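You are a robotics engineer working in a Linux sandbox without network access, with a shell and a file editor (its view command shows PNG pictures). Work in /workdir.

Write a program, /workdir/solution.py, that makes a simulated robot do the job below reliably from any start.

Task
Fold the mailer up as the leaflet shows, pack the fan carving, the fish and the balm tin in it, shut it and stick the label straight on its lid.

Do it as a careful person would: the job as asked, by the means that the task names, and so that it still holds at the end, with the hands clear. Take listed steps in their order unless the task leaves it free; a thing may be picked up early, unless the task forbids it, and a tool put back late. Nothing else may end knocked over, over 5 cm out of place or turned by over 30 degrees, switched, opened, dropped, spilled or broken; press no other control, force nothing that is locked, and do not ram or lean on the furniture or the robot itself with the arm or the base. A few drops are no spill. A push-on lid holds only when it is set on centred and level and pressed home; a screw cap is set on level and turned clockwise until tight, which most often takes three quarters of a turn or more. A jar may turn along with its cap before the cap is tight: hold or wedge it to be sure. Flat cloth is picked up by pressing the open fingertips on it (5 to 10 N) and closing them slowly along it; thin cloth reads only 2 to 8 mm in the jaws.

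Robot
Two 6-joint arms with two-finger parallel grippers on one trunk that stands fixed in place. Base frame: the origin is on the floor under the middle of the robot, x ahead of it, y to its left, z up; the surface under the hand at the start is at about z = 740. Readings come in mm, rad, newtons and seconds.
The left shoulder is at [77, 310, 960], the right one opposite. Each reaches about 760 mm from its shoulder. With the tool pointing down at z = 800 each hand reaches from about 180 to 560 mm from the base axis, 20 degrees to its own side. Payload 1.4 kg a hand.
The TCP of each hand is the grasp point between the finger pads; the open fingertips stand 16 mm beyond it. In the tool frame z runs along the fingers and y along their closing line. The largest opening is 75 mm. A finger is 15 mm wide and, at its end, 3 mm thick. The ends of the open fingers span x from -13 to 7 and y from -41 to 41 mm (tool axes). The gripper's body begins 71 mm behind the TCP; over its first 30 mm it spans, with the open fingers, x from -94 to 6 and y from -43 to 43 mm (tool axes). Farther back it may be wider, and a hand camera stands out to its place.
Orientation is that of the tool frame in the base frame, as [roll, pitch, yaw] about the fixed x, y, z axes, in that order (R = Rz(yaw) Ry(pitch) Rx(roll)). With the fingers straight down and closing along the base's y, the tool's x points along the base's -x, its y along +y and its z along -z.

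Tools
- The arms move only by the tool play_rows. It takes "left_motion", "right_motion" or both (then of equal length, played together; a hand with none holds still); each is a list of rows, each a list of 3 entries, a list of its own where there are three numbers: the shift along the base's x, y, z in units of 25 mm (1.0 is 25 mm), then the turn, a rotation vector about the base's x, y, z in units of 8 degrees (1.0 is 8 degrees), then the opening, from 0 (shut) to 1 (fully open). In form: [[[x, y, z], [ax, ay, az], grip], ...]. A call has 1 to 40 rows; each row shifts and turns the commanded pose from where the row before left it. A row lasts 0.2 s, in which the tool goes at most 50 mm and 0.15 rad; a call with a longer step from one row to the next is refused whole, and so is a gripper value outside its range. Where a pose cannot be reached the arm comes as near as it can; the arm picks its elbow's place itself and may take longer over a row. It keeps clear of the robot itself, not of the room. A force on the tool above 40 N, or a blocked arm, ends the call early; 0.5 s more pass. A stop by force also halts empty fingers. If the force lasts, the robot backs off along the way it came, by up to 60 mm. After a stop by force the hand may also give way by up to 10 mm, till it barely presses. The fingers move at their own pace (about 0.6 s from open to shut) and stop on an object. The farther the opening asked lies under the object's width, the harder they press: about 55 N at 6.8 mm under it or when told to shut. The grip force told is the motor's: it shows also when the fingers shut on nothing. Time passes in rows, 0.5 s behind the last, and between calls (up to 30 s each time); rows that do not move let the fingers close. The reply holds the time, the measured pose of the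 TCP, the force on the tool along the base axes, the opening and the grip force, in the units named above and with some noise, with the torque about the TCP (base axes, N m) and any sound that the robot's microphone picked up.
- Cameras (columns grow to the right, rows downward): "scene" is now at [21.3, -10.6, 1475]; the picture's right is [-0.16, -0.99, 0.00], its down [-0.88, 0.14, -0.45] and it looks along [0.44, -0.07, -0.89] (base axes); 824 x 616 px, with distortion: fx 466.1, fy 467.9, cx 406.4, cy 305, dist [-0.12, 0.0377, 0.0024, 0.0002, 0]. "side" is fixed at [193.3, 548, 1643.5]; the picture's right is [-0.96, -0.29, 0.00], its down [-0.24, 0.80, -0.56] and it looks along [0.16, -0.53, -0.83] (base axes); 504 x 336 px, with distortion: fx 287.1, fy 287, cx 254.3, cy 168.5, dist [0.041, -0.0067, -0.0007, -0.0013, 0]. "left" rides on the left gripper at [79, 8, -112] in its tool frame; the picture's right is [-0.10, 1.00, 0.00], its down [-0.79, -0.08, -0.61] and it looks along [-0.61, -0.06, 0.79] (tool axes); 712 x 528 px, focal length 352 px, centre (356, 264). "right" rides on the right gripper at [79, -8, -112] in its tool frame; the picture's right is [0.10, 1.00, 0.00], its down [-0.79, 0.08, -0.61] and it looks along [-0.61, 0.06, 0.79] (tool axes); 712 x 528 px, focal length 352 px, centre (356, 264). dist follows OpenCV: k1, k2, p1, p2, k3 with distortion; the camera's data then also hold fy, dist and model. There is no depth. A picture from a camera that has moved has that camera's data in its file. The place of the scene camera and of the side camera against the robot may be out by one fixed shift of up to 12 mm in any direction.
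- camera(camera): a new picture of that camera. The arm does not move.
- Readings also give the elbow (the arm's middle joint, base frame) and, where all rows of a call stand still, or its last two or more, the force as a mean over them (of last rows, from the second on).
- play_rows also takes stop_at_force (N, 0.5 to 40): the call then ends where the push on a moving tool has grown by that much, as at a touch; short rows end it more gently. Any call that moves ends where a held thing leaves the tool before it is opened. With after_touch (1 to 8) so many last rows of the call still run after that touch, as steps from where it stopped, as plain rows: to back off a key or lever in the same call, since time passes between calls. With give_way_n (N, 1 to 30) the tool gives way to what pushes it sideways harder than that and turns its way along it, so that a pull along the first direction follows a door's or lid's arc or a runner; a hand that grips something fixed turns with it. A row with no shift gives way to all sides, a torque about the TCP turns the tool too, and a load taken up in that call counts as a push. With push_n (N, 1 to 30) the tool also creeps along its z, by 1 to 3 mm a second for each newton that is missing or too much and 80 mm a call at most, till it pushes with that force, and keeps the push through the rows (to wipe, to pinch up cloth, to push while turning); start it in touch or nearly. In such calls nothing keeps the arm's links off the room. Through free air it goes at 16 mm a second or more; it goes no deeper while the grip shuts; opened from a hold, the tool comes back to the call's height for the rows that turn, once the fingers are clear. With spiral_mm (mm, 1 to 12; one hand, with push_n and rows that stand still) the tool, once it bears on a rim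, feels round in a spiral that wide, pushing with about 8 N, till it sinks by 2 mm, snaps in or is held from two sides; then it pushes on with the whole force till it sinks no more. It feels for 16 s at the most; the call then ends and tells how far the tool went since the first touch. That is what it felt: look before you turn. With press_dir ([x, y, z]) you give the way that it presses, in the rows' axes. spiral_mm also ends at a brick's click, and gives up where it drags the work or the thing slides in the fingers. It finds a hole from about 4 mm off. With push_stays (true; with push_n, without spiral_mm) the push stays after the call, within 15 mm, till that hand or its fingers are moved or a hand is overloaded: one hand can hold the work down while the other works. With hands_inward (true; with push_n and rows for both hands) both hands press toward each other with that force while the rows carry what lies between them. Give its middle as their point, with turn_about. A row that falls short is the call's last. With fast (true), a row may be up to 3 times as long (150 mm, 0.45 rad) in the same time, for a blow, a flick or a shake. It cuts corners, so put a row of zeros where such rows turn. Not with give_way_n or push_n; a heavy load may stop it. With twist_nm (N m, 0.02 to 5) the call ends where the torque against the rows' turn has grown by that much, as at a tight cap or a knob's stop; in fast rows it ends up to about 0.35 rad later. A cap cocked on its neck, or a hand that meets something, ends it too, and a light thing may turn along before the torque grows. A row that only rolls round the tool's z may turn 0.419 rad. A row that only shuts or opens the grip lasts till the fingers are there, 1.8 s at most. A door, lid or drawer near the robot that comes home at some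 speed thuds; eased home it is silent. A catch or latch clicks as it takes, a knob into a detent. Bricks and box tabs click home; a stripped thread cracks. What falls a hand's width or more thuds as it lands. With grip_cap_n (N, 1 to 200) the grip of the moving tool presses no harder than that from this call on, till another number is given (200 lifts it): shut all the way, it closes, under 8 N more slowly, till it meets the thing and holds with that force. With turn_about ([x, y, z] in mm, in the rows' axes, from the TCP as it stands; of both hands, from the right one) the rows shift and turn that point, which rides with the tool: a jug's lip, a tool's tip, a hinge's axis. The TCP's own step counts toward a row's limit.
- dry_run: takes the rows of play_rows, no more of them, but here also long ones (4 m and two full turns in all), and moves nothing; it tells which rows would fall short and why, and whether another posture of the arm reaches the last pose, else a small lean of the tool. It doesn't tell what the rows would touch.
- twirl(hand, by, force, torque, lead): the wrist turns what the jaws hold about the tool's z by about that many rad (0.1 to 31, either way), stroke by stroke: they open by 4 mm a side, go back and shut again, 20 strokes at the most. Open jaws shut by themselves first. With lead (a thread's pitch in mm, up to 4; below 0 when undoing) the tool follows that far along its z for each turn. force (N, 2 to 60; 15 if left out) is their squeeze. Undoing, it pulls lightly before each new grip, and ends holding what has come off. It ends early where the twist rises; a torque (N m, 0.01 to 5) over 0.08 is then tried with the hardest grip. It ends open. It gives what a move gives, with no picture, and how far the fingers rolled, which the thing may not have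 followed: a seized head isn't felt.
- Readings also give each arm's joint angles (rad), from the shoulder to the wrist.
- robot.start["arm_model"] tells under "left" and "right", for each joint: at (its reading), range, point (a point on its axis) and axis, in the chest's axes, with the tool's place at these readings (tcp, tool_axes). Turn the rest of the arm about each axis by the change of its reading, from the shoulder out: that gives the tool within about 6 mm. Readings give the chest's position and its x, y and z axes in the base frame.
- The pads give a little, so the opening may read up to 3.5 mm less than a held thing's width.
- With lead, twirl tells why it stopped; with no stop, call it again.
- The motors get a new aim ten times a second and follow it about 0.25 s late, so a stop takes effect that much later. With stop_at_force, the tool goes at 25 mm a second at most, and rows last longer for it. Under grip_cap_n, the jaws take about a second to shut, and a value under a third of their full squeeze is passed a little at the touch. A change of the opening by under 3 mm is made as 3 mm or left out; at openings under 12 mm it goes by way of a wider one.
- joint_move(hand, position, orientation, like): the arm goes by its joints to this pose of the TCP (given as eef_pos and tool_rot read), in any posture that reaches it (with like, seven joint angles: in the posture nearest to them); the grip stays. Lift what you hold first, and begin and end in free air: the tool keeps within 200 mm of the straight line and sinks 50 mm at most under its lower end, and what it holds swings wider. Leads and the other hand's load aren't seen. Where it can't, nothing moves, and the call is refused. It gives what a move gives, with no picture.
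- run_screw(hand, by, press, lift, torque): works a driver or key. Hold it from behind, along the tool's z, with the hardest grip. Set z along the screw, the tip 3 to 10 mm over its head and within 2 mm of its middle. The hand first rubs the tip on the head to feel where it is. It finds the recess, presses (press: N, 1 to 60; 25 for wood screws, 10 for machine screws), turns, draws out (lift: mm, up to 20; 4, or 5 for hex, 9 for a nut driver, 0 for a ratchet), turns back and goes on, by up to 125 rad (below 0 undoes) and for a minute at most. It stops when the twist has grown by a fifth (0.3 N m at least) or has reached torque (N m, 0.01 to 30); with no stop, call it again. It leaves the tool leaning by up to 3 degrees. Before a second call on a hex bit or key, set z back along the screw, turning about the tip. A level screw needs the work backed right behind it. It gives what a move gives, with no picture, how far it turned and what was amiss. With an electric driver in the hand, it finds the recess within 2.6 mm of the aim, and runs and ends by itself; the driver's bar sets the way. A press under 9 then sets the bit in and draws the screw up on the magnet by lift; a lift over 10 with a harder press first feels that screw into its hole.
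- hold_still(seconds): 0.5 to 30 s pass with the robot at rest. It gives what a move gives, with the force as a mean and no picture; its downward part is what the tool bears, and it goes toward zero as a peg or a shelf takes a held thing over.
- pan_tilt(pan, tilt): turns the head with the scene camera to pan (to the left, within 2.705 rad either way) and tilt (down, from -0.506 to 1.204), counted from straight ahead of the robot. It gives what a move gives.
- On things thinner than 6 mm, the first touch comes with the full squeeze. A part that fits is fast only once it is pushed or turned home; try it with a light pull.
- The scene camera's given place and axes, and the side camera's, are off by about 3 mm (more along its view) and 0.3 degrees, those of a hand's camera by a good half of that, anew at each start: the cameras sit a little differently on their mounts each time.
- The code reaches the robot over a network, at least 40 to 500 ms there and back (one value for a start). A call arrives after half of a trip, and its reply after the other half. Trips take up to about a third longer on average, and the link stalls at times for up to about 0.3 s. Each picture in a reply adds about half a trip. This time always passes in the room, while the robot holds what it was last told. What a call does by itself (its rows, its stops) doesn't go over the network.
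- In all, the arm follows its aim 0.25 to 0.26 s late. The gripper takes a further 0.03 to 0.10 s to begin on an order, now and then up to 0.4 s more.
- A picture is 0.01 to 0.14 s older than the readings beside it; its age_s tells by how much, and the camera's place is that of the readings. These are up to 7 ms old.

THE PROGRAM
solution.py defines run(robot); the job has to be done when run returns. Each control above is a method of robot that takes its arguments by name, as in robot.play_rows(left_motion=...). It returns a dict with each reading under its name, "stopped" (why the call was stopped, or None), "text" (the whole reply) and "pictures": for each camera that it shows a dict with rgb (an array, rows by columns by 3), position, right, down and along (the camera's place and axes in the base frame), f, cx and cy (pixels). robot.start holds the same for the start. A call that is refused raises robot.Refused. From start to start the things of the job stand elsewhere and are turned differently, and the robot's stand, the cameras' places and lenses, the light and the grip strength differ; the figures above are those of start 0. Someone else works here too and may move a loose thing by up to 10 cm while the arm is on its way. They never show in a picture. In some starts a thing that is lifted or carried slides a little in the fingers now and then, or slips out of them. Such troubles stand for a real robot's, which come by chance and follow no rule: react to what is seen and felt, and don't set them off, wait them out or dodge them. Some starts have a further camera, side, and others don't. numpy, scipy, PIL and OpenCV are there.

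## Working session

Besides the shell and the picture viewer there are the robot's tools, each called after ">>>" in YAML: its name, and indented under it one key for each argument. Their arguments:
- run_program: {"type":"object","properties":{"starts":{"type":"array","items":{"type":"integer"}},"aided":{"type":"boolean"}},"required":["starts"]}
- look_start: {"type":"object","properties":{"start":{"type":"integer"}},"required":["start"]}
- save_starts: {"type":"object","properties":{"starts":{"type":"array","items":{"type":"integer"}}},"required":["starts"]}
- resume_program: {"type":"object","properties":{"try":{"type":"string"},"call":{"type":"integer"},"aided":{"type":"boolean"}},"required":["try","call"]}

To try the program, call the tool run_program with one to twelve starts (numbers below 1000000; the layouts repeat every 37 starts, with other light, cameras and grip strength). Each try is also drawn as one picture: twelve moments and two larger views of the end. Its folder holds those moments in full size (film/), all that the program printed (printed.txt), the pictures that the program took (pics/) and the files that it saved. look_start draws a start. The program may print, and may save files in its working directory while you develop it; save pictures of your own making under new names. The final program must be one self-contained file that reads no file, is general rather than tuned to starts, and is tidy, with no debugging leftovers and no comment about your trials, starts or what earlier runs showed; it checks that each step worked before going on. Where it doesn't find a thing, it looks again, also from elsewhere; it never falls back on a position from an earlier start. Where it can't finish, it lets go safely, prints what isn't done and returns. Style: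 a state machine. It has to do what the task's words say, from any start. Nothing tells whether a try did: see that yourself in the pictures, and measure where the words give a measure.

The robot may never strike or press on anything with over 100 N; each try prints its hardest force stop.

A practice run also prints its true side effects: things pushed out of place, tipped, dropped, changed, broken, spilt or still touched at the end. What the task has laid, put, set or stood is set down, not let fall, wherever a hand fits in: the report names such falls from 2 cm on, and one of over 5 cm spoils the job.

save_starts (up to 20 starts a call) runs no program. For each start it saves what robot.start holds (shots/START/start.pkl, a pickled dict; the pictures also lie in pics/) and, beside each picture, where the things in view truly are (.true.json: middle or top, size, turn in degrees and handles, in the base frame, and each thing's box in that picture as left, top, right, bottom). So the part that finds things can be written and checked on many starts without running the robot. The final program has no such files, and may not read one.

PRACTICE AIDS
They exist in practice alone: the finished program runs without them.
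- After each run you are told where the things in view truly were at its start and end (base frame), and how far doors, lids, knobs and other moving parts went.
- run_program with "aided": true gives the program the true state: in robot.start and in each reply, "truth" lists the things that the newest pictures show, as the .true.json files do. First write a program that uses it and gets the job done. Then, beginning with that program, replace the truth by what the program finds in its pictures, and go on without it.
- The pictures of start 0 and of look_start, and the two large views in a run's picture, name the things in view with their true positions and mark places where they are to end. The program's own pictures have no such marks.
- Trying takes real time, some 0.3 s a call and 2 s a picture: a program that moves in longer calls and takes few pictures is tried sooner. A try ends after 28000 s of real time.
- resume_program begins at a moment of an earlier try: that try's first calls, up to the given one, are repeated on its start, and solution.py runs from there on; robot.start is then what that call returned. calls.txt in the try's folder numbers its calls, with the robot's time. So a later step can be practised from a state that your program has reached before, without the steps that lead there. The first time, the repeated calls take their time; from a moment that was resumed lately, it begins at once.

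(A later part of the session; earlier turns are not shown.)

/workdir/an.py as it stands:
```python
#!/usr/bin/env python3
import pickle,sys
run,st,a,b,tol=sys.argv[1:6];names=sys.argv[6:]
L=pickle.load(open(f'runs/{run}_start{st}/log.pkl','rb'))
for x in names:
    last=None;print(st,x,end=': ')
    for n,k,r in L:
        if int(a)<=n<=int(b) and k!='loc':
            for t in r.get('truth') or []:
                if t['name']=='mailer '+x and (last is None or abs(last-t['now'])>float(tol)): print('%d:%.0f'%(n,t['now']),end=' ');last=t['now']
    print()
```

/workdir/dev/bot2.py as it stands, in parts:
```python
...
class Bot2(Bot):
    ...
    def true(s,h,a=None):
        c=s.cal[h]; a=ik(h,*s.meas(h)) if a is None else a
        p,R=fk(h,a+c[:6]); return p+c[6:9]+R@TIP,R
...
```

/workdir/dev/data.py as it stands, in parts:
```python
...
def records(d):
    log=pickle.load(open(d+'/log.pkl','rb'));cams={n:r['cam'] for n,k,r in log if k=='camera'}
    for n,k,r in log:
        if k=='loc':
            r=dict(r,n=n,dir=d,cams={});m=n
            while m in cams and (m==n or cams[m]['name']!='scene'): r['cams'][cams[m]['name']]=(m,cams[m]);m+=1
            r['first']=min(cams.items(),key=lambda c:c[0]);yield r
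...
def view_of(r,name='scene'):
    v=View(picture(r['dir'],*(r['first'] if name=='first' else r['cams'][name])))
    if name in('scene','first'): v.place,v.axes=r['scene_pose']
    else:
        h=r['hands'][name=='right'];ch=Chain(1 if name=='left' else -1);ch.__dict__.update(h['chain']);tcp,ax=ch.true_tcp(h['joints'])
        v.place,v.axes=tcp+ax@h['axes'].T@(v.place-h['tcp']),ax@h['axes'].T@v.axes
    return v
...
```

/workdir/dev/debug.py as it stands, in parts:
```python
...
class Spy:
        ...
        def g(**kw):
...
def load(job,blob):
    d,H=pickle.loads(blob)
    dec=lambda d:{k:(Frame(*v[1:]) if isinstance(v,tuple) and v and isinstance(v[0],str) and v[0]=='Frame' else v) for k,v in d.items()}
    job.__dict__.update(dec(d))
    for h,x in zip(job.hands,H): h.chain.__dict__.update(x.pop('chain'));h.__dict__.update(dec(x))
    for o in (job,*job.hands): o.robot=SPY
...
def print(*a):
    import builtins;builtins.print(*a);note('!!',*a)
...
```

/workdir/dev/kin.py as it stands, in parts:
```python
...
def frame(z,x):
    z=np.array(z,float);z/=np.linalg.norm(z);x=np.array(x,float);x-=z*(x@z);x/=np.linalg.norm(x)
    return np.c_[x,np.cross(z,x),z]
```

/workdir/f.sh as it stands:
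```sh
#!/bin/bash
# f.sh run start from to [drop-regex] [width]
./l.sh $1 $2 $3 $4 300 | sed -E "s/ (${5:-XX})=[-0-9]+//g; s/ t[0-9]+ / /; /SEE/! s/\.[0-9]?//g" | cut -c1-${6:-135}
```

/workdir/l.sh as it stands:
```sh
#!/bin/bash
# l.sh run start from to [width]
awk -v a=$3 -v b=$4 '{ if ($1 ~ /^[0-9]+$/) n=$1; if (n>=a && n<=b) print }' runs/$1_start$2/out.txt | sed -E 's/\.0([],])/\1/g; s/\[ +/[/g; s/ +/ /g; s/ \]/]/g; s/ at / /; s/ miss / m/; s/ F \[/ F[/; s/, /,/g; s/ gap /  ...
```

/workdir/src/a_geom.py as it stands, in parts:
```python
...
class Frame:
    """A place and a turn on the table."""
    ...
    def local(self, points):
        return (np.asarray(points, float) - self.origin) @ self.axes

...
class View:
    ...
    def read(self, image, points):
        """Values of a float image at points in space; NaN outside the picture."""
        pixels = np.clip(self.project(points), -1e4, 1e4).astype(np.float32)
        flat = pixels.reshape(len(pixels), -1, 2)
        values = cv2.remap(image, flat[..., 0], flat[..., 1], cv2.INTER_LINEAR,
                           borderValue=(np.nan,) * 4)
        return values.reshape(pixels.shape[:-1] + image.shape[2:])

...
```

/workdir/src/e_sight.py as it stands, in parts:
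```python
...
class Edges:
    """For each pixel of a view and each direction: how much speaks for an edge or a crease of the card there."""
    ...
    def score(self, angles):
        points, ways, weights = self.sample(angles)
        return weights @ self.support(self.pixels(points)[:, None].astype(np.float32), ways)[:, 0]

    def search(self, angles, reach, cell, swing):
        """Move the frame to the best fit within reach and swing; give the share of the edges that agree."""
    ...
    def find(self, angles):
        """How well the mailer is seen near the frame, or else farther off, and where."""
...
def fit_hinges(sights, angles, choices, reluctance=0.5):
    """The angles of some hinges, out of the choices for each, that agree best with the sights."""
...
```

```bash
cd /workdir && python3 - <<'E'
import json,glob,numpy as np
for i in range(37):
    T={}
    for f in glob.glob(f'shots/{i}/**/*.true.json',recursive=True):
        d=json.load(open(f))
        for t in (d if isinstance(d,list) else d.get('things',d)):
            T[t['name']]=t
    m=T['mailer'];l=T.get('label');f=T['fish'];b=T['balm tin'];c=T['fan carving']
    print(i,'M',np.rint(m['centre'][:2]),'label x',l['centre'][0],'dy',round(l['centre'][1]-m['centre'][1]),'goods',[(int(t['centre'][0]),round(t['centre'][1]-m['centre'][1])) for t in (b,f,c)])
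E
python3 - <<'E'
import pickle
L=pickle.load(open('/workdir/runs/085_start14/log.pkl','rb'));S={}
for n,k,r in L:
    if k!='loc':
        for t in r.get('truth') or []:
            if not t['name'].startswith('mailer'): S.setdefault(t['name'],t)
for t in S.values(): print(t)
E
for d in runs/08[45]_*; do echo $d $(awk '/-> square_blank/{f=1} /-> crease_flaps/{if(f==1)f=2} f&&/LOC/{printf "%s %s %s | ",$3,$4,$5; if(f==2)exit}' $d/out.txt) lane $(python3 -c "
import pickle,glob
print(round(pickle.load(open(sorted(glob.glob('$d/state_*.pkl'))[0],'rb'))[0]['lane']))"); done; cat dev/fake.py | head -70
```

```text
0 M [ 294. -123.] label x 463.0 dy -326 goods [(390, 338), (470, 339), (550, 338)]
1 M [426. -71.] label x 514.0 dy -317 goods [(453, 337), (533, 333), (613, 326)]
2 M [390. -20.] label x 508.0 dy -314 goods [(437, 338), (517, 333), (597, 327)]
3 M [ 340. -166.] label x 462.0 dy -319 goods [(393, 330), (473, 326), (553, 321)]
4 M [306. -20.] label x 463.0 dy -312 goods [(393, 336), (473, 336), (553, 334)]
5 M [320. -18.] label x 413.0 dy -315 goods [(340, 333), (420, 334), (500, 333)]
6 M [355. -20.] label x 463.0 dy -330 goods [(394, 334), (474, 336), (554, 336)]
7 M [359. -23.] label x 458.0 dy -294 goods [(383, 343), (463, 344), (543, 342)]
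8 M [290. -20.] label x 409.0 dy -318 goods [(343, 334), (423, 336), (503, 335)]
9 M [360. -19.] label x 458.0 dy -317 goods [(387, 337), (466, 332), (546, 326)]
10 M [351. -17.] label x 460.0 dy -289 goods [(414, 336), (494, 337), (574, 336)]
11 M [323. -17.] label x 414.0 dy -308 goods [(339, 337), (419, 331), (498, 323)]
12 M [424. -69.] label x 512.0 dy -314 goods [(440, 334), (520, 335), (600, 334)]
13 M [376. -68.] label x 512.0 dy -294 goods [(438, 334), (518, 334), (598, 332)]
14 M [281. -20.] label x 411.0 dy -329 goods [(365, 335), (445, 330), (524, 324)]
15 M [365. -67.] label x 465.0 dy -302 goods [(390, 332), (470, 333), (550, 332)]
16 M [290. -20.] label x 414.0 dy -294 goods [(340, 335), (420, 336), (500, 335)]
17 M [350. -71.] label x 509.0 dy -324 goods [(449, 336), (529, 331), (609, 323)]
18 M [376. -73.] label x 512.0 dy -312 goods [(460, 333), (540, 330), (620, 325)]
19 M [247.  30.] label x 411.0 dy -299 goods [(367, 333), (446, 315), (523, 296)]
20 M [ 320. -172.] label x 463.0 dy -318 goods [(390, 337), (470, 338), (550, 337)]
21 M [262. -21.] label x 410.0 dy -322 goods [(340, 336), (420, 337), (500, 336)]
22 M [362.  27.] label x 513.0 dy -318 goods [(454, 342), (534, 341), (614, 338)]
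23 M [305. -23.] label x 410.0 dy -288 goods [(363, 332), (442, 319), (521, 305)]
24 M [291. -20.] label x 412.0 dy -316 goods [(340, 335), (420, 336), (500, 335)]
25 M [291. -23.] label x 461.0 dy -322 goods [(390, 338), (470, 339), (550, 338)]
26 M [ 409. -119.] label x 510.0 dy -331 goods [(465, 335), (545, 337), (625, 336)]
27 M [354.  30.] label x 464.0 dy -304 goods [(381, 334), (461, 330), (541, 324)]
28 M [ 341. -122.] label x 462.0 dy -313 goods [(403, 337), (483, 335), (563, 331)]
29 M [ 324. -167.] label x 462.0 dy -318 goods [(390, 332), (470, 333), (550, 332)]
30 M [265. -17.] label x 412.0 dy -318 goods [(340, 332), (420, 333), (500, 332)]
31 M [ 352. -120.] label x 510.0 dy -326 goods [(440, 335), (520, 336), (600, 335)]
32 M [345. -69.] label x 463.0 dy -310 goods [(377, 336), (457, 337), (537, 337)]
33 M [ 353. -117.] label x 463.0 dy -318 goods [(390, 332), (470, 333), (550, 332)]
34 M [360. -72.] label x 508.0 dy -313 goods [(428, 336), (508, 338), (588, 339)]
35 M [357. -70.] label x 462.0 dy -321 goods [(390, 335), (470, 336), (550, 335)]
36 M [410. -69.] label x 510.0 dy -326 goods [(453, 332), (533, 328), (613, 322)]
{'name': 'fan carving', 'centre': [524.0, 304.0, 757.0], 'size': [97.0, 54.0, 16.0], 'yaw': -94.0, 'tilt': 0, 'foot_top_z': [749.0, 765.0]}
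{'name': 'fish', 'centre': [445.0, 310.0, 757.0], 'size': [92.0, 35.0, 17.0], 'yaw': -94.0, 'tilt': 0, 'foot_top_z': [749.0, 766.0]}
{'name': 'balm tin', 'centre': [365.0, 315.0, 757.0], 'size': [49.0, 49.0, 16.0], 'yaw': -94.0, 'tilt': 0, 'foot_top_z': [749.0, 765.0]}
{'name': 'label', 'centre': [411.0, -349.0, 815.0], 'size': [60.0, 90.0, 0.0], 'yaw': -86.0, 'tilt': 0, 'foot_top_z': [814.0, 816.0]}
{'name': 'yellow duster', 'centre': [258.0, 466.0, 758.0], 'corners': [[158.0, 447.0, 744.0], [359.0, 400.0, 741.0], [340.0, 505.0, 753.0], [180.0, 516.0, 741.0]], 'top_z': 802.0, 'own_corners': [[168.0, 504.0, 741.0], [149.0, 459.0, 741.0], [348.0, 465.0, 741.0], [298.0, 535.0, 743.0]], 'lies_open': 0.31}
{'name': 'blue duster', 'centre': [483.0, 474.0, 755.0], 'corners': [[410.0, 516.0, 742.0], [404.0, 424.0, 761.0], [595.0, 412.0, 747.0], [590.0, 570.0, 741.0]], 'top_z': 794.0, 'own_corners': [[460.0, 467.0, 746.0], [415.0, 442.0, 741.0], [594.0, 446.0, 741.0], [590.0, 570.0, 741.0]], 'lies_open': 0.35}
{'name': 'order board', 'centre': [445.0, 310.0, 744.0], 'size': [130.0, 250.0, 9.0], 'yaw': -94.0, 'tilt': 0, 'foot_top_z': [740.0, 749.0]}
{'name': 'label feeder', 'centre': [449.0, -347.0, 777.0], 'size': [120.0, 118.0, 75.0], 'yaw': -86.0, 'tilt': 0, 'foot_top_z': [740.0, 815.0]}
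{'name': 'green t-shirt', 'centre': [608.0, -509.0, 784.0], 'corners': [[460.0, -445.0, 747.0], [507.0, -594.0, 742.0], [684.0, -573.0, 801.0], [679.0, -420.0, 743.0]], 'top_z': 884.0, 'own_corners': [[600.0, -416.0, 743.0], [627.0, -520.0, 742.0], [479.0, -429.0, 752.0], [667.0, -441.0, 741.0]], 'lies_open': 0.12, 'neck': [576.0, -620.0, 744.0]}
runs/084_start1 358 -59 -2 | 358 -59 -2 | lane -67
runs/084_start17 341 -58 7 | 344 -60 4 | 344 -57 4 | lane -64
runs/084_start18 349 -77 -3 | 349 -78 -3 | lane -82
runs/084_start19 263 32 15 | 280 37 9 | 291 38 5 | 294 39 4 | 294 41 4 | lane 32
runs/084_start22 344 35 -1 | 345 35 -1 | lane 29
runs/084_start27 342 32 -1 | 342 30 -0 | lane 26
runs/084_start29 323 -166 -2 | lane -166
runs/084_start36 347 -53 0 | 346 -54 -0 | lane -61
runs/084_start40 347 -174 1 | lane -175
runs/084_start5 323 -15 2 | lane -16
runs/084_start58 288 -15 -7 | 296 -13 -3 | 297 -14 -3 | lane -19
runs/084_start63 357 -111 -1 | 357 -111 -1 | lane -118
runs/085_start0 302 -123 -0 | lane -124
runs/085_start10 344 -9 -8 | 344 -9 -4 | 344 -10 -5 | lane -13
runs/085_start11 326 -16 4 | lane -16
runs/085_start13 350 -56 -0 | 350 -57 -0 | lane -64
runs/085_start14 296 -24 5 | lane -25
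runs/085_start2 348 -15 0 | 348 -19 0 | lane -22
runs/085_start22 350 34 -2 | 350 33 -2 | lane 29
runs/085_start4 315 -12 -3 | lane -13
runs/085_start5 323 -15 2 | lane -16
runs/085_start6 348 -20 -5 | 348 -21 -5 | lane -25
runs/085_start7 348 -14 -3 | 348 -15 -3 | lane -19
runs/085_start9 346 -23 -6 | 345 -25 -3 | 345 -25 -3 | lane -28
# dry offline run of the moves with an ideal arm and an ideal eye, to catch coding errors and see clearances
import glob,pickle,sys
exec(''.join(open(f).read() for f in sorted(glob.glob('/workdir/src/*.py'))))
np.set_printoptions(precision=0,suppress=True,linewidth=200)
st=pickle.load(open('/workdir/shots/0/start.pkl','rb'))
class Rb: start=st;Refused=KeyError
rows=0;worst={}
def caller():
    f=sys._getframe(2)
    while f.f_code.co_name in('go','park','pinch','sweep','fly','carry','step','<listcomp>','reaches'): f=f.f_back
    return f.f_code.co_name
_ja=Hand.joints_at
def ja(h,fr,s):
    j=_ja(h,fr,s);axes=(fr.axes@turn([0,0,-h.side*s['heading']])@turn([-h.side*s['roll'],0,0])@turn([0,-s['pitch'],0])@DOWN)
    k=caller(),h.name[0];worst[k]=max(worst.get(k,0),np.linalg.norm(turn_of(h.chain.true_tcp(j)[1]@axes.T)));return j
Hand.joints_at=ja
def play(h,steps,other=(),**o):
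    global rows
    plans={x:s for x,s in((h,steps),(h.other,other)) if s};rows+=len(rows_for(plans,0)[h.name+'_motion'])+5
    for x,s in plans.items(): x.joints=s[-1][0];x.gap=s[-1][1] or 8;x.tcp,x.axes=x.chain.links(x.joints)[2:];x.clicks=1
Hand.play=play;Hand.can_play=lambda *a:True;Hand.look=lambda h:None
def touch_down(h,height=0,reach=9,force=0): h.go(z=height);return height
def pinch(h,w,a=0,b=0,**c): h.go(gap=0,**c)
_pick,_lay=pick,lay
def pick(h,n,*a):
    try:_pick(h,n,*a)
    except Failed:pass
def lay(h,n,*a):
    g=GOODS[n];GOODS[n]=(8,*g[1:]);_lay(h,n,*a)
class E: view=None
Bench.locate=lambda s,*h:E;Bench.measure=lambda s,*a,**k:None;Bench.scene=lambda s:None
see_thing=lambda v,n,near,g,reach,s:near if reach<300 else None
Bench.seek=lambda s,h,n,*a:Frame(520 if n!='label' else 460,s.lane+325*h.side)
for x,y in((300,-170),(345,30),(320,-70)):
    job=Job(Rb);job.box=Frame(x,y,7);job.lane=y;job.park();s=job.square_blank;rows=0;worst={}
    while s: s=s()
    print(x,y,rows*0.2,{k:round(v) for k,v in worst.items() if v>2})
```

```bash
cd /workdir && python3 - <<'E'
import glob,re
for d in sorted(glob.glob('runs/08[0-5]_*')):
    try: L=open(d+'/out.txt').read().split('\n')
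    except: continue
    s='';last=None
    for l in L:
        m=re.match(r'(\d+) (roll_side|squeeze_side|press_side|lock_side)\*? ([lr])',l)
        if m:
            k=(m[2],m[3])
            if m[2]=='squeeze_side': s+=' q%.1f'%float(re.search(r'gap (\S+)',l)[1])
            elif k!=last and m[2]!='lock_side': s+=' '+{'roll_side':'| R'+m[3],'press_side':'P'}[m[2]]
            last=k
        elif 'SOUND' in l and 'click' in l and last: s+='c'
        elif 'saved' in l: last=None
    if s.count('P')>2 or s.count('R')>2 or 'P |' in s or s.endswith('P'): print(d[5:],s)
E
./f.sh 085 11 618 664 "L..?|B|F|T|R[fb]e" 150 | grep -v NEAR; ./an.py 085 11 618 664 1.5 "right outer wall" "right wall top" "right inner wall" "right front ear" "right back ear" "front wall" "back wall"
```

```text
082_start0  | Rlc | Rr | Rr | Rr | Rr | Rr
082_start17  | Rl | Rl | Rl | Rr
082_start19  | Rlc | Rr | Rr | Rr | Rr | Rr | Rr
082_start3  | Rl | Rl | Rl
083_start0  | Rl q8.1 Pc | Rr q8.1 P
083_start12  | Rl q8.0 P | Rr q8.4 Pc
083_start20  | Rl q8.2 P | Rr q8.2 Pc
084_start17  | Rl q8.0 Pc | Rr q8.3 P
084_start19  | Rl q8.3 P | Rr q8.3 Pc
085_start10  | Rl q8.3 P
085_start11  | Rl q8.0 Pc | Rr q8.3 P
085_start14  | Rl q8.2 Pc | Rr q8.2 P
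085_start4  | Rl q8.3 P | Rr q8.3 P
619 lift_side r [-13 203 40] m[1 -0 0] F[-0 -0 -3] p15 g70 | [374,73,742] -91 0 Ri=39 Ro=7 Rt=6
621 lift_side r [-14 202 42] m[0 -1 1] F[0 2 2] p15 g1 | [374,73,742] -91 0 Ri=40 Ro=7 Rt=7
623 lift_side r [-16 104 123] m[-1 3 -0] F[-0 -6 -1] p28 g2 | [373,72,748] -91 4 Ri=22 Ro=77 Rt=2
625 lift_side r [-15 102 125] m[-0 1 0] F[-2 -6 -1] p28 g40 | [373,72,746] -91 4 Ri=32 Rt=4
627 lift_side r [-16 237 147] m[-1 2 -2] F[4 0 1] p31 g40 | [373,72,745] -91 3 Ri=29 Rt=3
628 LOC 377 74 -1 moved [0 0] err [0 0 0] [44] 
628 FIT right outer=34/77?;
630 roll_side* r [-4 233 154] m[0 -0 -0] F[-3 2 0] p24 g30 | [373,72,745] -91 3 Ri=29 Rt=3
632 roll_side r [4 63 104] m[-0 -1 1] F[-0 -1 4] p44 g60 | [374,73,745] -91 3 Ri=55 Ro=90 Rt=13
634 roll_side r [7 65 35] m[2 -2 2] F[-1 -1 3] p43 g34 | [373,75,743] -90 2 Ri=138 Ro=90 Rt=12
 STOP 636 stopped in row 4 (right hand): the held thing left the tool; the commanded pose is now the measured one
640 lock_side r [20 86 26] m[-0 -3 1] F[-3 -3 3] p42 g20 | [377,77,741] -88 0 Ri=129 Ro=90 Rt=37
642 squeeze_side r [20 92 25] m[-0 -3 0] F[-1 -0 0] p42 g8 | [377,77,741] -88 0 Ri=123 Ro=90 Rt=57
644 press_side r [20 91 25] m[-0 -3 0] F[-1 -0 -1] p42 g8 sq 40 | [377,77,741] -89 0 Ri=122 Ro=90 Rt=58
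646 press_side r [16 95 14] m[-5 0 -3] F[-11 -3 32] p41 g8 sq 40 | [377,77,741] -88 0 Ri=120 Ro=90 Rt=60
648 press_side r [16 95 14] m[-4 -0 -3] F[-10 -3 32] p41 g8 sq 40 | [377,77,741] -88 0 Ri=119 Ro=90 Rt=60
650 press_side r [22 92 22] m[1 -2 4] F[-9 -5 15] p43 g8 sq 41 | [378,78,741] -88 0 Ri=119 Ro=90 Rt=61
652 press_side r [21 90 27] m[0 -4 0] F[1 2 -3] p42 g27 sq 0 | [378,78,741] -88 0 Ri=117 Ro=90 Rt=52
654 press_side r [20 91 25] m[-0 -2 -1] F[-1 -1 1] p42 g19 sq 0 | [378,77,741] -88 0 Ri=121 Ro=90 Rt=52
656 lock_side r [20 91 25] m[-0 -2 -1] F[-1 -2 0] p42 g25 | [378,77,741] -88 0 Ri=120 Ro=90 Rt=50
658 lock_side r [-50 189 124] m[-0 -0 -0] F[2 3 1] p18 g25 | [376,76,742] -89 0 Ri=75 Rt=34
660 lock_right_side* r [300 449 179] m[0 -0 -0] F[-2 3 -1] p-0 g25 | [376,76,741] -89 0 L=-1
662 leave_side l [-24 94 42] m[0 -1 0] F[0 -0 -1] p18 g25 | [376,76,741] -89 0 L=-1
664 leave_side l [-50 189 125] m[-0 -0 0] F[2 -0 -0] p18 g25 | [376,76,741] -89 0 L=-1
== saved 664 -> pack t779
11 right outer wall: 619:7 623:77 632:90 
11 right wall top: 619:6 623:2 625:4 632:13 636:36 642:57 646:60 652:52 656:50 658:34 
11 right inner wall: 619:39 623:22 625:32 627:29 632:55 634:138 636:130 642:123 646:120 652:117 654:121 656:120 658:75 
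11 right front ear: 619:89 
11 right back ear: 632:92 642:90 
11 front wall: 619:90 
11 back wall: 627:89 
```

```bash
cd /workdir && cat > ps.py <<'E'
#!/usr/bin/env python3
import glob,re,sys
for d in sorted(sum((glob.glob(f'runs/{a}') for a in sys.argv[1:]),[])):
    try: L=open(d+'/out.txt').read().split('\n')
    except: continue
    s='';on=False
    for l in L:
        m=re.match(r'(\d+) (squeeze_side|press_side|lock_side)\*? ([lr])',l)
        if m:
            S=m[3].upper();g=lambda p:(re.search(p,l) or [0,'?'])[1]
            at=[float(x) for x in g(r'at \[(.*?)\]').split()];F=[float(x) for x in g(r'F \[(.*?)\]').split()]
            if m[2]=='squeeze_side': s+='\n%s %s yaw%s q[%.0f %.0f] t%s'%(d[5:].replace('_start','/'),S,int(float(g(r'\] (-[\d.]+) \d+'))+90),at[1],at[2],g(S+r't=(\d+)'));on=True;n=0
            elif m[2]=='press_side':
                n+=1
                if n==1: s+=' sq%.0f'%float(g(r'sq (\S+)'))
                elif F[2]>19 or n==2: s+=' (%.0f,%.0f,F%.0f,s%.0f)t%s'%(at[1],at[2],F[2],float(g(r'sq (\S+)')),g(S+r't=(\d+)')) if n==2 else ' F%.0f t%s'%(F[2],g(S+r't=(\d+)'))
            elif on: s+=' ->t%s'%g(S+r't=(\d+)');on=False
        elif 'SOUND' in l and 'click' in l and on: s+=' C'
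    print(s.strip('\n'))
E
chmod +x ps.py; ./ps.py '08[45]_*'
```

```text
084/1 L yaw1 q[94 25] t56 sq6 (96,14,F26,s2)t67 F26 t72 F26 t77 C F26 t80 F26 t80 F28 t80 F31 t82 F33 t83 F32 t85 ->t84
084/1 R yaw1 q[94 23] t56 sq6 C (96,12,F28,s5)t80 F28 t80 F30 t83 F30 t90 F32 t91 F34 t91 ->t90
084/17 L yaw0 q[93 26] t56 sq6 (95,16,F26,s5)t69 F26 t73 F26 t76 C F26 t80 F29 t80 F29 t81 F34 t82 F31 t87 ->t87
084/17 R yaw1 q[94 25] t56 sq6 (96,14,F27,s4)t69 F27 t72 F26 t80 F27 t80 F30 t80 F31 t82 F34 t84 F31 t85 ->t85
084/18 L yaw1 q[97 24] t57 sq6 (100,12,F27,s4)t70 F27 t74 F26 t78 C F28 t80 F32 t80 F33 t84 F32 t86 ->t86
084/18 R yaw2 q[94 23] t56 sq6 C (96,11,F28,s5)t80 F28 t80 F32 t81 F30 t85 F35 t86 F33 t88 ->t88
084/19 L yaw0 q[97 25] t56 sq6 (99,14,F28,s6)t76 F27 t80 F26 t80 F28 t80 F28 t82 F30 t84 F34 t85 F34 t87 ->t86
084/19 R yaw1 q[95 23] t56 sq7 C (98,12,F29,s6)t80 F29 t80 F29 t80 F32 t83 F34 t92 F33 t92 ->t91
084/22 L yaw2 q[95 24] t56 sq6 (96,15,F25,s5)t77 F24 t78 C F26 t80 F28 t81 F29 t85 F29 t87 F33 t89 F33 t90 ->t89
084/22 R yaw1 q[93 23] t56 sq6 (97,11,F28,s4)t66 F29 t74 F30 t77 C F32 t86 F34 t92 F34 t92 ->t91
084/27 L yaw1 q[95 24] t56 sq6 (95,14,F25,s4)t63 F25 t65 F24 t67 F25 t68 F24 t70 F23 t72 F24 t74 C F21 t80 ->t79
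084/27 R yaw1 q[94 23] t56 sq5 (97,12,F28,s5)t67 F29 t73 F31 t78 C F32 t81 F33 t81 F33 t82 ->t82
084/29 L yaw0 q[97 25] t56 sq6 (101,11,F27,s6)t70 F28 t78 C F28 t80 F31 t80 F36 t81 F34 t82 ->t82
084/29 R yaw1 q[94 24] t56 sq6 C (95,14,F31,s5)t81 F23 t83
084/36 L yaw0 q[96 23] t56 sq6 (99,12,F27,s5)t65 F29 t67 F29 t73 C F30 t80 F32 t81 F30 t82 F32 t86 F37 t87 F35 t88 ->t88
084/36 R yaw2 q[94 24] t56 sq5 C (98,13,F31,s5)t81 F30 t82 F33 t85 F30 t88 ->t88

084/5 L yaw1 q[97 24] t56 sq6 C (99,13,F29,s6)t80 F30 t80 F31 t82 F32 t84 F33 t85 F33 t86 ->t86
084/5 R yaw2 q[95 23] t56 sq6 C (99,10,F30,s5)t80 F32 t85 F30 t89 ->t89
084/58 L yaw0 q[98 24] t56 sq6 C (100,14,F27,s4)t80 F27 t80 F30 t80 F32 t85 F35 t88 F34 t89 ->t89
084/58 R yaw2 q[92 23] t56 sq6 C (94,13,F26,s4)t81 F28 t81 F27 t84 F29 t84 F32 t85 F34 t90 F33 t90 ->t89
084/63 L yaw1 q[96 24] t56 sq6 (100,12,F27,s6)t71 F27 t77 C F28 t80 F29 t81 F32 t87 F34 t89 F34 t90 ->t89
084/63 R yaw1 q[93 24] t56 sq5 C (96,14,F30,s5)t81 F32 t84 F30 t88 ->t88
085/0 L yaw-1 q[96 24] t56 sq5 (99,12,F28,s6)t74 F27 t79 C F28 t80 F30 t80 F30 t82 ->t81
085/0 R yaw2 q[94 23] t56 sq5 (95,12,F28,s5)t78 C F32 t81 F30 t82 ->t82
085/10 L yaw1 q[95 25] t56 sq6 (97,14,F34,s5)t62 F33 t63 F20 t63 ->t53
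085/11 L yaw1 q[96 24] t56 sq6 (98,13,F27,s6)t72 F27 t79 C F30 t80 F30 t82 ->t82
085/11 R yaw2 q[92 25] t57 sq41 (95,15,F33,s40)t60 F32 t60 ->t50
085/13 L yaw-1 q[96 25] t56 sq6 (99,13,F26,s3)t72 F26 t78 C F27 t80 F29 t81 F28 t81 ->t81
085/13 R yaw1 q[95 23] t57 sq5 C (98,13,F29,s4)t82 F28 t83 ->t82
085/14 L yaw-1 q[95 24] t56 sq6 (98,14,F28,s6)t74 F27 t78 C F26 t80 F30 t84 F30 t86 ->t86
085/14 R yaw1 q[92 24] t57 sq6 (94,12,F26,s6)t73 F26 t79 F28 t80 F30 t80 F29 t81 F32 t82 F33 t86 F32 t90 ->t89
085/2 L yaw-2 q[96 24] t56 sq6 (98,13,F27,s6)t76 C F28 t80 F27 t80 F31 t81 F30 t84 ->t83
085/2 R yaw1 q[92 23] t56 sq5 (95,12,F27,s5)t78 C F29 t80 F28 t80 ->t80
085/22 L yaw1 q[94 24] t56 sq6 (94,14,F25,s6)t77 F25 t78 C F27 t80 F29 t80 F28 t80 ->t80
085/22 R yaw2 q[95 26] t57 sq5 (98,12,F28,s6)t70 F26 t72 C F29 t80 F29 t80 ->t80
085/4 L yaw0 q[94 25] t57 sq6 (96,15,F25,s5)t70 F25 t74 F26 t80 F27 t80 F28 t82 F28 t82 F31 t83 F33 t84 F33 t85 ->t85
085/4 R yaw2 q[92 25] t57 sq6 (95,14,F27,s5)t79 F28 t80 F28 t80 F28 t81 F31 t81 F33 t83 F31 t84 ->t84
085/5 L yaw0 q[96 25] t56 sq6 (99,13,F27,s5)t68 F30 t69 F31 t70 C F30 t81 F29 t82 ->t82
085/5 R yaw2 q[93 23] t56 sq6 (97,12,F28,s5)t75 C F30 t80 F29 t81 ->t81
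085/6 L yaw2 q[96 24] t57 sq6 C (98,13,F27,s5)t80 F28 t80 F31 t81 F28 t83 ->t83
085/6 R yaw3 q[93 26] t56 sq5 (95,16,F27,s5)t71 F26 t77 C F28 t80 F28 t80 F30 t83 F29 t85 ->t84
085/7 L yaw1 q[95 25] t56 sq5 C (97,14,F27,s5)t80 F30 t81 F29 t81 ->t81
085/7 R yaw3 q[91 27] t57 sq6 (94,15,F27,s4)t69 F27 t75 F26 t79 C F26 t80 F29 t83 F32 t85 F32 t86 ->t86
085/9 L yaw0 q[95 24] t56 sq6 (99,12,F32,s6)t76 C F31 t81 F30 t83 ->t83
085/9 R yaw1 q[92 25] t57 sq6 (96,13,F27,s6)t74 F28 t78 C F29 t80 F29 t81 ->t81
```

```bash
cd /workdir && cat dev/data.py dev/v7.py dev/v5.py; sed -n 1,152p src/c_flat.py
```

```text
import glob,pickle,os,sys,time
exec(''.join(open(f).read() for f in sorted(glob.glob('/workdir/src/*.py'))))
np.set_printoptions(precision=1,suppress=True,linewidth=200)
def note(*a):pass
def records(d):
    log=pickle.load(open(d+'/log.pkl','rb'));cams={n:r['cam'] for n,k,r in log if k=='camera'}
    for n,k,r in log:
        if k=='loc':
            r=dict(r,n=n,dir=d,cams={});m=n
            while m in cams and (m==n or cams[m]['name']!='scene'): r['cams'][cams[m]['name']]=(m,cams[m]);m+=1
            r['first']=min(cams.items(),key=lambda c:c[0]);yield r
def picture(d,m,c): return dict(c,rgb=cv2.imread(f"{d}/c{m:03d}_{c['name']}.png")[:,:,::-1].copy())
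def view_of(r,name='scene'):
    v=View(picture(r['dir'],*(r['first'] if name=='first' else r['cams'][name])))
    if name in('scene','first'): v.place,v.axes=r['scene_pose']
    else:
        h=r['hands'][name=='right'];ch=Chain(1 if name=='left' else -1);ch.__dict__.update(h['chain']);tcp,ax=ch.true_tcp(h['joints'])
        v.place,v.axes=tcp+ax@h['axes'].T@(v.place-h['tcp']),ax@h['axes'].T@v.axes
    return v
def sheet(ims,cols,f='/tmp/m.jpg'):
    h=max(i.shape[0] for i in ims);w=max(i.shape[1] for i in ims);rows=-(-len(ims)//cols);S=np.zeros((rows*h,cols*w,3),np.uint8)
    for k,i in enumerate(ims): S[k//cols*h:k//cols*h+i.shape[0],k%cols*w:k%cols*w+i.shape[1]]=i
    cv2.imwrite(f,S[:,:,::-1],[1,88])
def crop(v,box,half=150,size=360,text='',pts=()):
    c=v.project(box.world([40,0,40]));s=size/2/half;M=np.array([[s,0,size/2-s*c[0]],[0,s,size/2-s*c[1]]])
    im=cv2.warpAffine(v.rgb,M,(size,size),flags=cv2.INTER_CUBIC)
    for P,col in pts:
        for p in v.project(P)@M[:,:2].T+M[:,2]: cv2.circle(im,tuple(int(x) for x in np.rint(p*4)),3,col,-1,cv2.LINE_AA,2)
    cv2.putText(im,text,(2,12),0,0.4,(255,255,0),1);return im
exec(open('/workdir/dev/data.py').read())
d='runs/084_start40';r=list(records(d))[-1];log=pickle.load(open(d+'/log.pkl','rb'))
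c=[x['cam'] for m,k,x in log if m==439][0];v=View(picture(d,439,c));v.place,v.axes=r['scene_pose']
F=dict(r['folds']);F.update({'left outer':90,'left top':85,'left inner':95})
E=Edges(v,Frame(371,-155,2))
for f in F,{**F,'front': 50, 'back': 40, 'left outer': 50, 'left top': 0, 'left inner': 100}:
    s,b=E.find(f);print(s,b.x,b.y,b.yaw)
E.locate({**f,'left outer':np.nan,'left inner':np.nan});b=E.frame;print(b.x,b.y,b.yaw)
print(fit_hinges([E],f,{'left outer':[50,*np.arange(0,70,6)],'left inner':[100,*np.arange(0,140,6)]},7))
exec(open('/workdir/dev/data.py').read())
def handview(d,n,side='left'):
    log=pickle.load(open(d+'/log.pkl','rb'));c=[r['cam'] for m,k,r in log if m==n and k=='camera'][0];rep=[r for m,k,r in log if m<n and k=='play_rows'][-1]
    rec=[r for m,k,r in log if k=='loc' and m<n][-1];h=Hand(None,side,rep);h.chain.__dict__.update(rec['hands'][side=='right']['chain'])
    v=View(picture(d,n,c));v.mount=h.axes.T@(v.place-h.tcp),h.axes.T@v.axes;v.joints=h.joints;h.place_view(v);return v
if __name__=='__main__':
    ims=[]
    for st,n,name,f in((8,499,'fan carving',(508,317,2)),(21,572,'fan carving',(506,322,0)),(26,507,'fan carving',(632,218,0)),(8,529,'fish',(426,316,0)),(31,571,'fish',(516,218,0)),(8,571,'balm tin',(346,313,0))):
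        v=handview(f'runs/082_start{st}',n);s,g=match_thing(v,name,Frame(*f),BOARD,30,20);t,h,o=LOOKS[name]
        P=np.concatenate([np.linspace(a,b,4) for a,b in zip(o,o[1:]+o[:1])]);P=g.world(np.c_[P,P[:,0]*0+BOARD+h])
        ims.append(crop(v,g.moved(-40,0,0),110,300,'%.0f %.0f'%(g.x-f[0],g.y-f[1]),[(P,(255,255,0))]))
    sheet(ims,6)

# ---------------------------------------------------------------- the flat blank

OUTLINE = [(322, 0), (322, 63), (319.3, 73), (312, 80.3), (302, 83), (255, 83), (255, 88),
           (247.3, 88), (225, 150.8), (187.5, 150.8), (165, 135), (149, 118), (140.3, 103),
           (137, 88.5), (133, 95), (129.5, 129.5), (116, 152.5), (63, 152.5), (63, 173), (59, 173),
           (56.5, 250), (-56.5, 250), (-59, 173), (-63, 173), (-63, 152.5), (-116, 152.5),
           (-129.5, 129.5), (-132, 96), (-134.5, 96), (-134.5, 12)]
CREASES = [((61.5, 0), (61.5, 92)), ((-61.5, 0), (-61.5, 92)), ((134.6, 0), (134.6, 84)),
           ((254.4, 0), (254.4, 80)), ((-15, 98.2), (15, 98.2)), ((68, 95), (128, 95)),
           ((-68, 95), (-128, 95)), ((142, 87.3), (244, 87.3))]


def blank_marks(spacing=12):
    """Points on the blank's outline and creases, their normals, and which are creases."""
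    marks = []
    for crease, lines in enumerate((zip(OUTLINE, OUTLINE[1:]), CREASES)):
        for start, end in np.array(list(lines), float):
            along = unit(end - start)
            count = int(np.linalg.norm(end - start) / spacing + 0.3)
            for index in range(count):
                u, v = start + (end - start) * (index + 0.5) / count
                if not (v > 249 and 16 < abs(u) < 49):
                    marks += [(u, v * side, CARD, along[1], -along[0] * side, 0, crease)
                              for side in (1, -1)]
    marks = np.array(marks)
    return marks[:, :3], marks[:, 3:6], marks[:, 6] > 0


MARKS, NORMALS, IS_CREASE = blank_marks()


def search_blank(view, near, reach, swing, cell=2.0, blur=1.2):
    """The frame, within reach and swing of another, where the blank's outline fits best."""
    rim, span = int(350 / cell), int(reach / cell)
    plan = cv2.GaussianBlur(view.plan(view.shade, near, (rim + span) * cell, cell, CARD), (0, 0), blur)
    slope = np.nan_to_num(np.stack(np.gradient(plan)))
    slope /= np.hypot(*slope) + 0.02
    best = -np.inf, None
    for yaw in np.arange(-swing, swing + 0.1, 1.0):
        axes = turn([0, 0, yaw])
        cells = np.rint(MARKS[~IS_CREASE] @ axes.T / cell).astype(int) + rim
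        score = np.zeros((2 * span + 1,) * 2, np.float32)
        for (row, column, _), (du, dv, _) in zip(cells, (NORMALS[~IS_CREASE] @ axes.T).tolist()):
            patch = slope[:, row:row + 2 * span + 1, column:column + 2 * span + 1]
            score += du * patch[0] + dv * patch[1]
        if score.max() > best[0]:
            row, column = np.unravel_index(score.argmax(), score.shape)
            best = score.max(), near.moved((row - span) * cell, (column - span) * cell, yaw)
    return best[1]


def match_marks(view, frame, reach):
    """Marks of the blank found within reach: their places, their pixels, their normals there."""
    points, normals = frame.world(MARKS), NORMALS @ frame.axes.T
    alongs = np.cross([0, 0, 1], normals)
    sight = view.place - points
    rim_seen = np.maximum((sight * normals).sum(1) / sight[:, 2] * CARD, 0)
    window, across = np.arange(-6, 6.1, 0.5), np.arange(-reach - 6, reach + 6.1, 0.5)
    strips = (points[:, None, None] + across[:, None, None] * normals[:, None, None]
              + np.linspace(-5, 5, 9)[:, None] * alongs[:, None, None])
    profiles = view.read(view.shade, strips).mean(2)
    pixels = view.project(points)
    crossing = unit(view.project(points + alongs) - pixels)[:, ::-1] * [1, -1]
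    scale = np.abs(((view.project(points + normals) - pixels) * crossing).sum(1))
    usable = np.isfinite(profiles).all(1) & (sight @ view.axes[:, 2] < -20) & (scale > 0.33)
    found, shifts = [], []
    for index in np.flatnonzero(usable):
        blur = 1.27 / scale[index]
        if IS_CREASE[index]:
            model = -0.12 * np.exp(-window**2 / (8 + blur**2))
        else:
            model = 0.5 * erf((window - rim_seen[index]) / blur) - 0.4 * erf(window / blur)
        model -= model.mean()
        cuts = np.lib.stride_tricks.sliding_window_view(profiles[index], len(window))
        cuts = cuts - cuts.mean(1, keepdims=True)
        fit = cuts @ unit(model) / np.sqrt((cuts**2).sum(1) + 0.1 * model @ model)
        top = fit.argmax()
        if fit[top] > 0.55 and 0 < top < len(fit) - 1:
            before, peak, after = fit[top - 1:top + 2]
            found.append(index)
            shifts.append((top + 0.5 * (before - after) / (before - 2 * peak + after)) / 2 - reach)
    seen = points[found] + normals[found] * np.array(shifts)[:, None]
    return points[found], view.project(seen), crossing[found]


def mark_errors(view, matches):
    points, pixels, crossing = matches
    return ((view.project(points) - pixels) * crossing).sum(1)


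def settle_view(view, frame, reaches, looseness):
    """Move a view's camera until it sees the blank at the frame; give the marks that agree."""
    place, axes, change = view.place, view.axes, np.zeros(6)

    def errors(change, matches):
        shift, spin = np.split(change * looseness, 2)
        view.place = frame.origin + shift + turn([0, 0, spin[2]]) @ (place - frame.origin)
        view.axes = turn(spin) @ axes
        return np.r_[mark_errors(view, matches), change * 0.5]

    for reach in reaches:
        matches = match_marks(view, frame, reach)
        for loss, scale in ('soft_l1', 0.5), ('cauchy', reach / 6):
            change = least_squares(errors, change, loss=loss, f_scale=scale, args=(matches,)).x
        agree = np.abs(errors(change, matches)[:-6]) < 1
    return [part[agree] for part in matches]


def carry_view(view, seen, true):
    """Move a view's camera along the table so that what it saw at one frame lies at another."""
    view.place, view.axes = true.world(seen.local(view.place)), true.axes @ seen.axes.T @ view.axes


def see_fingertips(view):
    """How far, in tool axes, the shut fingertips lie beside the place that the camera's data give them."""
    place, axes = view.mount
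    corner = (FINGERTIP + [FINGERTIP_HALF_WIDTH, 0, 0] - place) @ axes
    expected = (view.lens @ corner / corner[2])[:2]
    column, row = np.rint(expected).astype(int) - 20
    patch = view.rgb[row:row + 45, column:column + 41, :2].mean(2)
    dark = patch < (np.median(patch[:10]) + np.median(patch[-3:, 17:24])) / 2
    top = len(dark) - np.argmax(dark[::-1].sum(1) < 6)
    seen = column + np.nonzero(dark[top:top + 4])[1].mean(), row + top
    return axes[:, :2] @ (seen - expected) * corner[2] / view.lens[0, 0]


def hide_shut_fingers(view, side):
    outline = np.array([(354, 203), (375, 245), (455, 345), (460, 385), (522, 385), (522, 528),
                        (150, 528), (150, 398), (240, 398), (255, 325), (335, 245)])
    outline = (outline - (356, 264)) * (-side, 1) * view.lens[0, 0] / 352 + view.lens[:2, 2]
    mask = cv2.fillPoly(np.zeros(view.shade.shape, np.uint8), [outline.astype(np.int32)], 1)
    view.shade[cv2.dilate(mask, np.ones((17, 17))) > 0] = np.nan


def fit_arm(hand, sightings):
    """Set the arm's joint offsets and base shift so that its camera's sightings agree."""
    chain = hand.chain

    def errors(values):
        chain.offsets, chain.shift = values[:6], values[6:]
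        misses = [values / [3, 3, 3, 5, 5, 6, 15, 15, 10]]
        for view, place, axes in sightings:
            hand.place_view(view)
            ahead = [0, 0, 170]
            misses += [view.place + view.axes @ ahead - place - axes @ ahead,
                       3 * turn_of(view.axes @ axes.T)]
        return np.concatenate(misses)

    result = least_squares(errors, np.r_[chain.offsets, chain.shift], loss='soft_l1')
    return np.linalg.norm(errors(result.x)[9:].reshape(-1, 6), axis=1)
```

```bash
cd /workdir && cat > dev/v8.py <<'E'
exec(open('/workdir/dev/data.py').read())
for d in sorted(glob.glob('runs/08[345]_*')):
    R=list(records(d));out=d[5:]
    for tag,side in(('lock_right_side','left'),('pack','right')):
        r=[r for r in R if r['tag']==tag][:1]
        if not r: continue
        r=r[0];F=dict(r['folds']);o,t,i=(side+' '+p for p in('outer','top','inner'))
        E=Edges(view_of(r),Frame(*r['old']));t0=time.time()
        s,E.frame=E.find({**F,o:np.nan})
        S={**F,o:50,t:30,i:75};S.update(fit_hinges([E],S,{o:np.arange(30,72,4),i:np.arange(40,110,6)}))
        err=Frame(*r['box']).local(E.frame.origin)[:2]
        out+=' | %s sh%.2f %s lock %.1f sprung %.1f (%d,%d)'%(side[0],s,err,E.score(F)-E.score({**F,o:np.nan}),E.score(S)-E.score({**F,o:np.nan}),S[o],S[i])
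    print(out)
E
python3 dev/v8.py
```

```text
083_start0 | l sh0.44 [-0.4 -2.1] lock -3.6 sprung 4.0 (30,88) | r sh0.47 [-0.5  1.6] lock 4.2 sprung 7.1 (46,100)
083_start12 | l sh0.49 [-1.4 -1.8] lock -0.5 sprung 1.3 (30,70) | r sh0.44 [-1.2 -3.1] lock 4.6 sprung 6.7 (42,106)
083_start17 | l sh0.48 [-0.8 -0.6] lock 1.4 sprung 1.9 (34,106) | r sh0.50 [-0.5  0.6] lock 2.1 sprung 3.6 (34,100)
083_start19 | l sh0.49 [-0.3  0.3] lock 6.6 sprung 4.3 (30,94) | r sh0.48 [-1.2 -0.4] lock 6.2 sprung 5.1 (34,64)
083_start20 | l sh0.41 [ 0.4 -1.4] lock 5.0 sprung 5.4 (34,100) | r sh0.47 [0.4 1.4] lock 4.1 sprung 3.9 (46,106)
083_start21 | l sh0.47 [ 0.2 -0.6] lock 2.7 sprung 1.7 (34,100) | r sh0.50 [-0.   0.5] lock 4.8 sprung 4.0 (38,94)
083_start22 | l sh0.49 [-1.8 -1.4] lock 8.4 sprung 5.3 (42,106) | r sh0.52 [-1.5 -2. ] lock 2.9 sprung 4.7 (38,58)
083_start23 | l sh0.48 [-0.9 -0.3] lock 6.2 sprung 2.3 (30,94) | r sh0.47 [-0.2 -0.5] lock 11.3 sprung 7.8 (34,106)
083_start26 | l sh0.47 [-0.7 -0.8] lock 4.4 sprung 6.7 (34,106) | r sh0.49 [-0.5  1.9] lock 3.0 sprung 3.0 (30,106)
083_start3 | l sh0.44 [-0.9 -0.7] lock 8.5 sprung 5.6 (38,88) | r sh0.43 [-2.1 -1.4] lock 6.2 sprung 3.8 (34,94)
083_start31 | l sh0.45 [ 0.1 -0.2] lock 3.4 sprung 5.9 (34,106) | r sh0.46 [0.1 2.1] lock 3.1 sprung 3.8 (42,106)
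083_start8 | l sh0.44 [-0.5 -0.9] lock 4.9 sprung 1.6 (58,106) | r sh0.49 [-1.1  1. ] lock 2.5 sprung 2.9 (38,76)
084_start1 | l sh0.49 [-0.3 -0.6] lock -0.3 sprung 0.9 (34,100) | r sh0.43 [ 0.8 -0.9] lock 4.7 sprung 4.7 (30,100)
084_start17 | l sh0.49 [-0.7 -0.5] lock 0.1 sprung 2.4 (34,106) | r sh0.50 [0.2 1.1] lock 0.7 sprung 2.6 (30,76)
084_start18 | l sh0.50 [-0.4 -0.5] lock 3.8 sprung 2.9 (34,100) | r sh0.47 [-1.3 -2. ] lock 10.0 sprung 4.7 (34,88)
084_start19 | l sh0.48 [0.7 0. ] lock 6.3 sprung 4.8 (30,94) | r sh0.48 [-1.3 -0.9] lock 5.1 sprung 5.1 (30,76)
084_start22 | l sh0.47 [-0.5 -1.3] lock 9.0 sprung 7.2 (46,100) | r sh0.50 [ 0.2 -2.1] lock 3.9 sprung 4.6 (38,106)
084_start27 | l sh0.46 [-0.4 -0.8] lock 9.1 sprung 4.3 (46,100) | r sh0.49 [-0.4 -0.8] lock 7.3 sprung 7.3 (30,76)
084_start29 | l sh0.45 [ 0.2 -0.8] lock 9.2 sprung 6.1 (38,88) | r sh0.49 [0.3 0.3] lock 4.8 sprung 3.9 (34,100)
084_start36 | l sh0.48 [-1.5 -1.3] lock 0.1 sprung 3.3 (38,76) | r sh0.48 [-1.9 -0.6] lock 5.8 sprung 4.3 (38,94)
084_start40
084_start5 | l sh0.45 [-0.3  0.1] lock 5.9 sprung 4.4 (30,94) | r sh0.50 [-0.3  1.4] lock 2.1 sprung 3.4 (58,40)
084_start58 | l sh0.47 [-0.  -0.6] lock 9.2 sprung 5.6 (30,94) | r sh0.50 [-1.3  1.6] lock 4.2 sprung 5.5 (38,88)
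084_start63 | l sh0.46 [ 0.2 -0.7] lock 13.9 sprung 11.0 (34,106) | r sh0.45 [ 0.  -0.7] lock 14.1 sprung 5.2 (30,94)
085_start0 | l sh0.45 [-0.3 -0.9] lock 7.0 sprung 7.1 (58,106) | r sh0.46 [-1.8  1.3] lock 6.7 sprung 5.9 (34,100)
085_start10 | l sh0.20 [ 2.4 -0.6] lock 7.6 sprung 18.5 (50,82)
085_start11 | l sh0.45 [-0.6 -0.4] lock 9.4 sprung 2.2 (58,40) | r sh0.48 [ 0.2 -0.3] lock -0.8 sprung 25.2 (50,82)
085_start13 | l sh0.50 [-0.6 -0.6] lock 1.9 sprung 3.3 (38,76) | r sh0.50 [-1.7  0.7] lock 6.2 sprung 5.2 (38,88)
085_start14 | l sh0.46 [-0.6 -1.3] lock 4.8 sprung 5.9 (42,106) | r sh0.50 [-0.8  1.1] lock -1.2 sprung 3.3 (34,70)
085_start2 | l sh0.45 [ 0.1 -0.2] lock 8.8 sprung 4.9 (30,94) | r sh0.47 [ 0.  -0.1] lock 10.0 sprung 6.0 (38,94)
085_start22 | l sh0.48 [-1.7 -0.9] lock 8.0 sprung 6.6 (46,100) | r sh0.50 [-0.4 -2.6] lock 3.5 sprung 5.2 (30,76)
085_start4 | l sh0.47 [-1.9 -1.5] lock 5.3 sprung 7.0 (42,106) | r sh0.48 [-0.   0.4] lock 9.0 sprung 10.4 (38,94)
085_start5 | l sh0.46 [ 0.1 -0.9] lock 7.0 sprung 4.9 (42,106) | r sh0.49 [-0.1  1. ] lock 2.2 sprung 3.6 (38,88)
085_start6 | l sh0.46 [-1.  -0.6] lock 4.8 sprung 3.7 (30,94) | r sh0.48 [-0.9  0.8] lock 4.2 sprung 7.9 (38,94)
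085_start7 | l sh0.49 [-0.7 -1.6] lock 3.7 sprung 1.2 (34,100) | r sh0.48 [-0.5 -2. ] lock 6.9 sprung 9.5 (42,88)
085_start9 | l sh0.47 [-1.2  0.6] lock 7.7 sprung 4.3 (34,100) | r sh0.50 [-0.8  1.8] lock 2.9 sprung 4.6 (38,76)
```

```bash
cd /workdir && cat > dev/v8.py <<'E'
exec(open('/workdir/dev/data.py').read())
for d in sorted(glob.glob('runs/08[2345]_*')):
    R=list(records(d));out=d[5:].replace('_start','/')
    for tag,side in(('lock_right_side','left'),('pack','right')):
        r=[r for r in R if r['tag']==tag][:1]
        if not r: continue
        r=r[0];F=dict(r['folds']);o,t,i=(side+' '+p for p in('outer','top','inner'))
        if d.endswith('085_start10'): F.update(front=r['all']['front'],back=r['all']['back'])
        E=Edges(view_of(r),Frame(*r['old']));t0=time.time()
        s,E.frame=E.find(F)
        S={**F,o:50,t:30,i:80};S.update(fit_hinges([E],S,{o:np.arange(41,66,3),i:np.arange(60,101,4)}))
        out+=' %s %.2f %.1f'%(side[0],s,E.score(S)-E.score(F))
    print(out,end=' || ')
E
python3 dev/v8.py
```

```text
082/0 l 0.47 -8.7 || 082/12 || 082/17 l 0.47 -3.2 || 082/19 l 0.49 -3.6 || 082/20 l 0.44 -4.2 r 0.47 -1.1 || 082/21 l 0.48 -3.6 r 0.49 -1.9 || 082/22 || 082/23 || 082/26 l 0.47 -1.8 r 0.49 -1.7 || 082/3 || 082/31 l 0.45 -3.4 r 0.46 -0.9 || 082/8 l 0.45 -2.2 r 0.49 -1.4 || 083/0 l 0.45 -2.9 r 0.49 -2.9 || 083/12 l 0.49 1.0 r 0.46 -0.7 || 083/17 l 0.48 -4.2 r 0.49 -1.1 || 083/19 l 0.50 -5.7 r 0.49 -3.3 || 083/20 l 0.43 -3.2 r 0.49 -1.1 || 083/21 l 0.47 -3.6 r 0.50 -1.1 || 083/22 l 0.51 -9.5 r 0.52 -1.8 || 083/23 l 0.49 -5.0 r 0.49 -6.2 || 083/26 l 0.48 -3.4 r 0.47 -3.9 || 083/3 l 0.46 -3.4 r 0.45 -3.6 || 083/31 l 0.46 -2.8 r 0.46 -3.7 || 083/8 l 0.44 -7.4 r 0.50 -3.1 || 084/1 l 0.49 -2.0 r 0.45 -1.4 || 084/17 l 0.49 -2.0 r 0.48 -0.7 || 084/18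 l 0.51 -4.1 r 0.51 -9.1 || 084/19 l 0.49 -5.1 r 0.49 -3.4 || 084/22 l 0.50 -7.2 r 0.50 -3.9 || 084/27 l 0.48 -5.0 r 0.49 -3.9 || 084/29 l 0.47 -5.2 r 0.51 -1.5 || 084/36 l 0.48 0.6 r 0.48 -3.1 || 084/40 || 084/5 l 0.46 -4.4 r 0.49 -3.1 || 084/58 l 0.49 -8.7 r 0.51 -5.3 || 084/63 l 0.49 -4.9 r 0.48 -8.3 || 085/0 l 0.47 -7.9 r 0.49 -7.4 || 085/10 l 0.37 22.3 || 085/11 l 0.48 -7.1 r 0.46 25.7 || 085/13 l 0.50 0.3 r 0.50 -2.5 || 085/14 l 0.48 -1.8 r 0.49 -2.4 || 085/2 l 0.47 -8.1 r 0.49 -7.1 || 085/22 l 0.50 -5.2 r 0.51 -4.4 || 085/4 l 0.49 -5.3 r 0.51 -2.2 || 085/5 l 0.48 -7.2 r 0.50 -4.2 || 085/6 l 0.47 -5.6 r 0.49 -2.7 || 085/7 l 0.49 -2.8 r 0.50 0.9 || 085/9 l 0.49 -3.9 r 0.51 -2.6 || 
```

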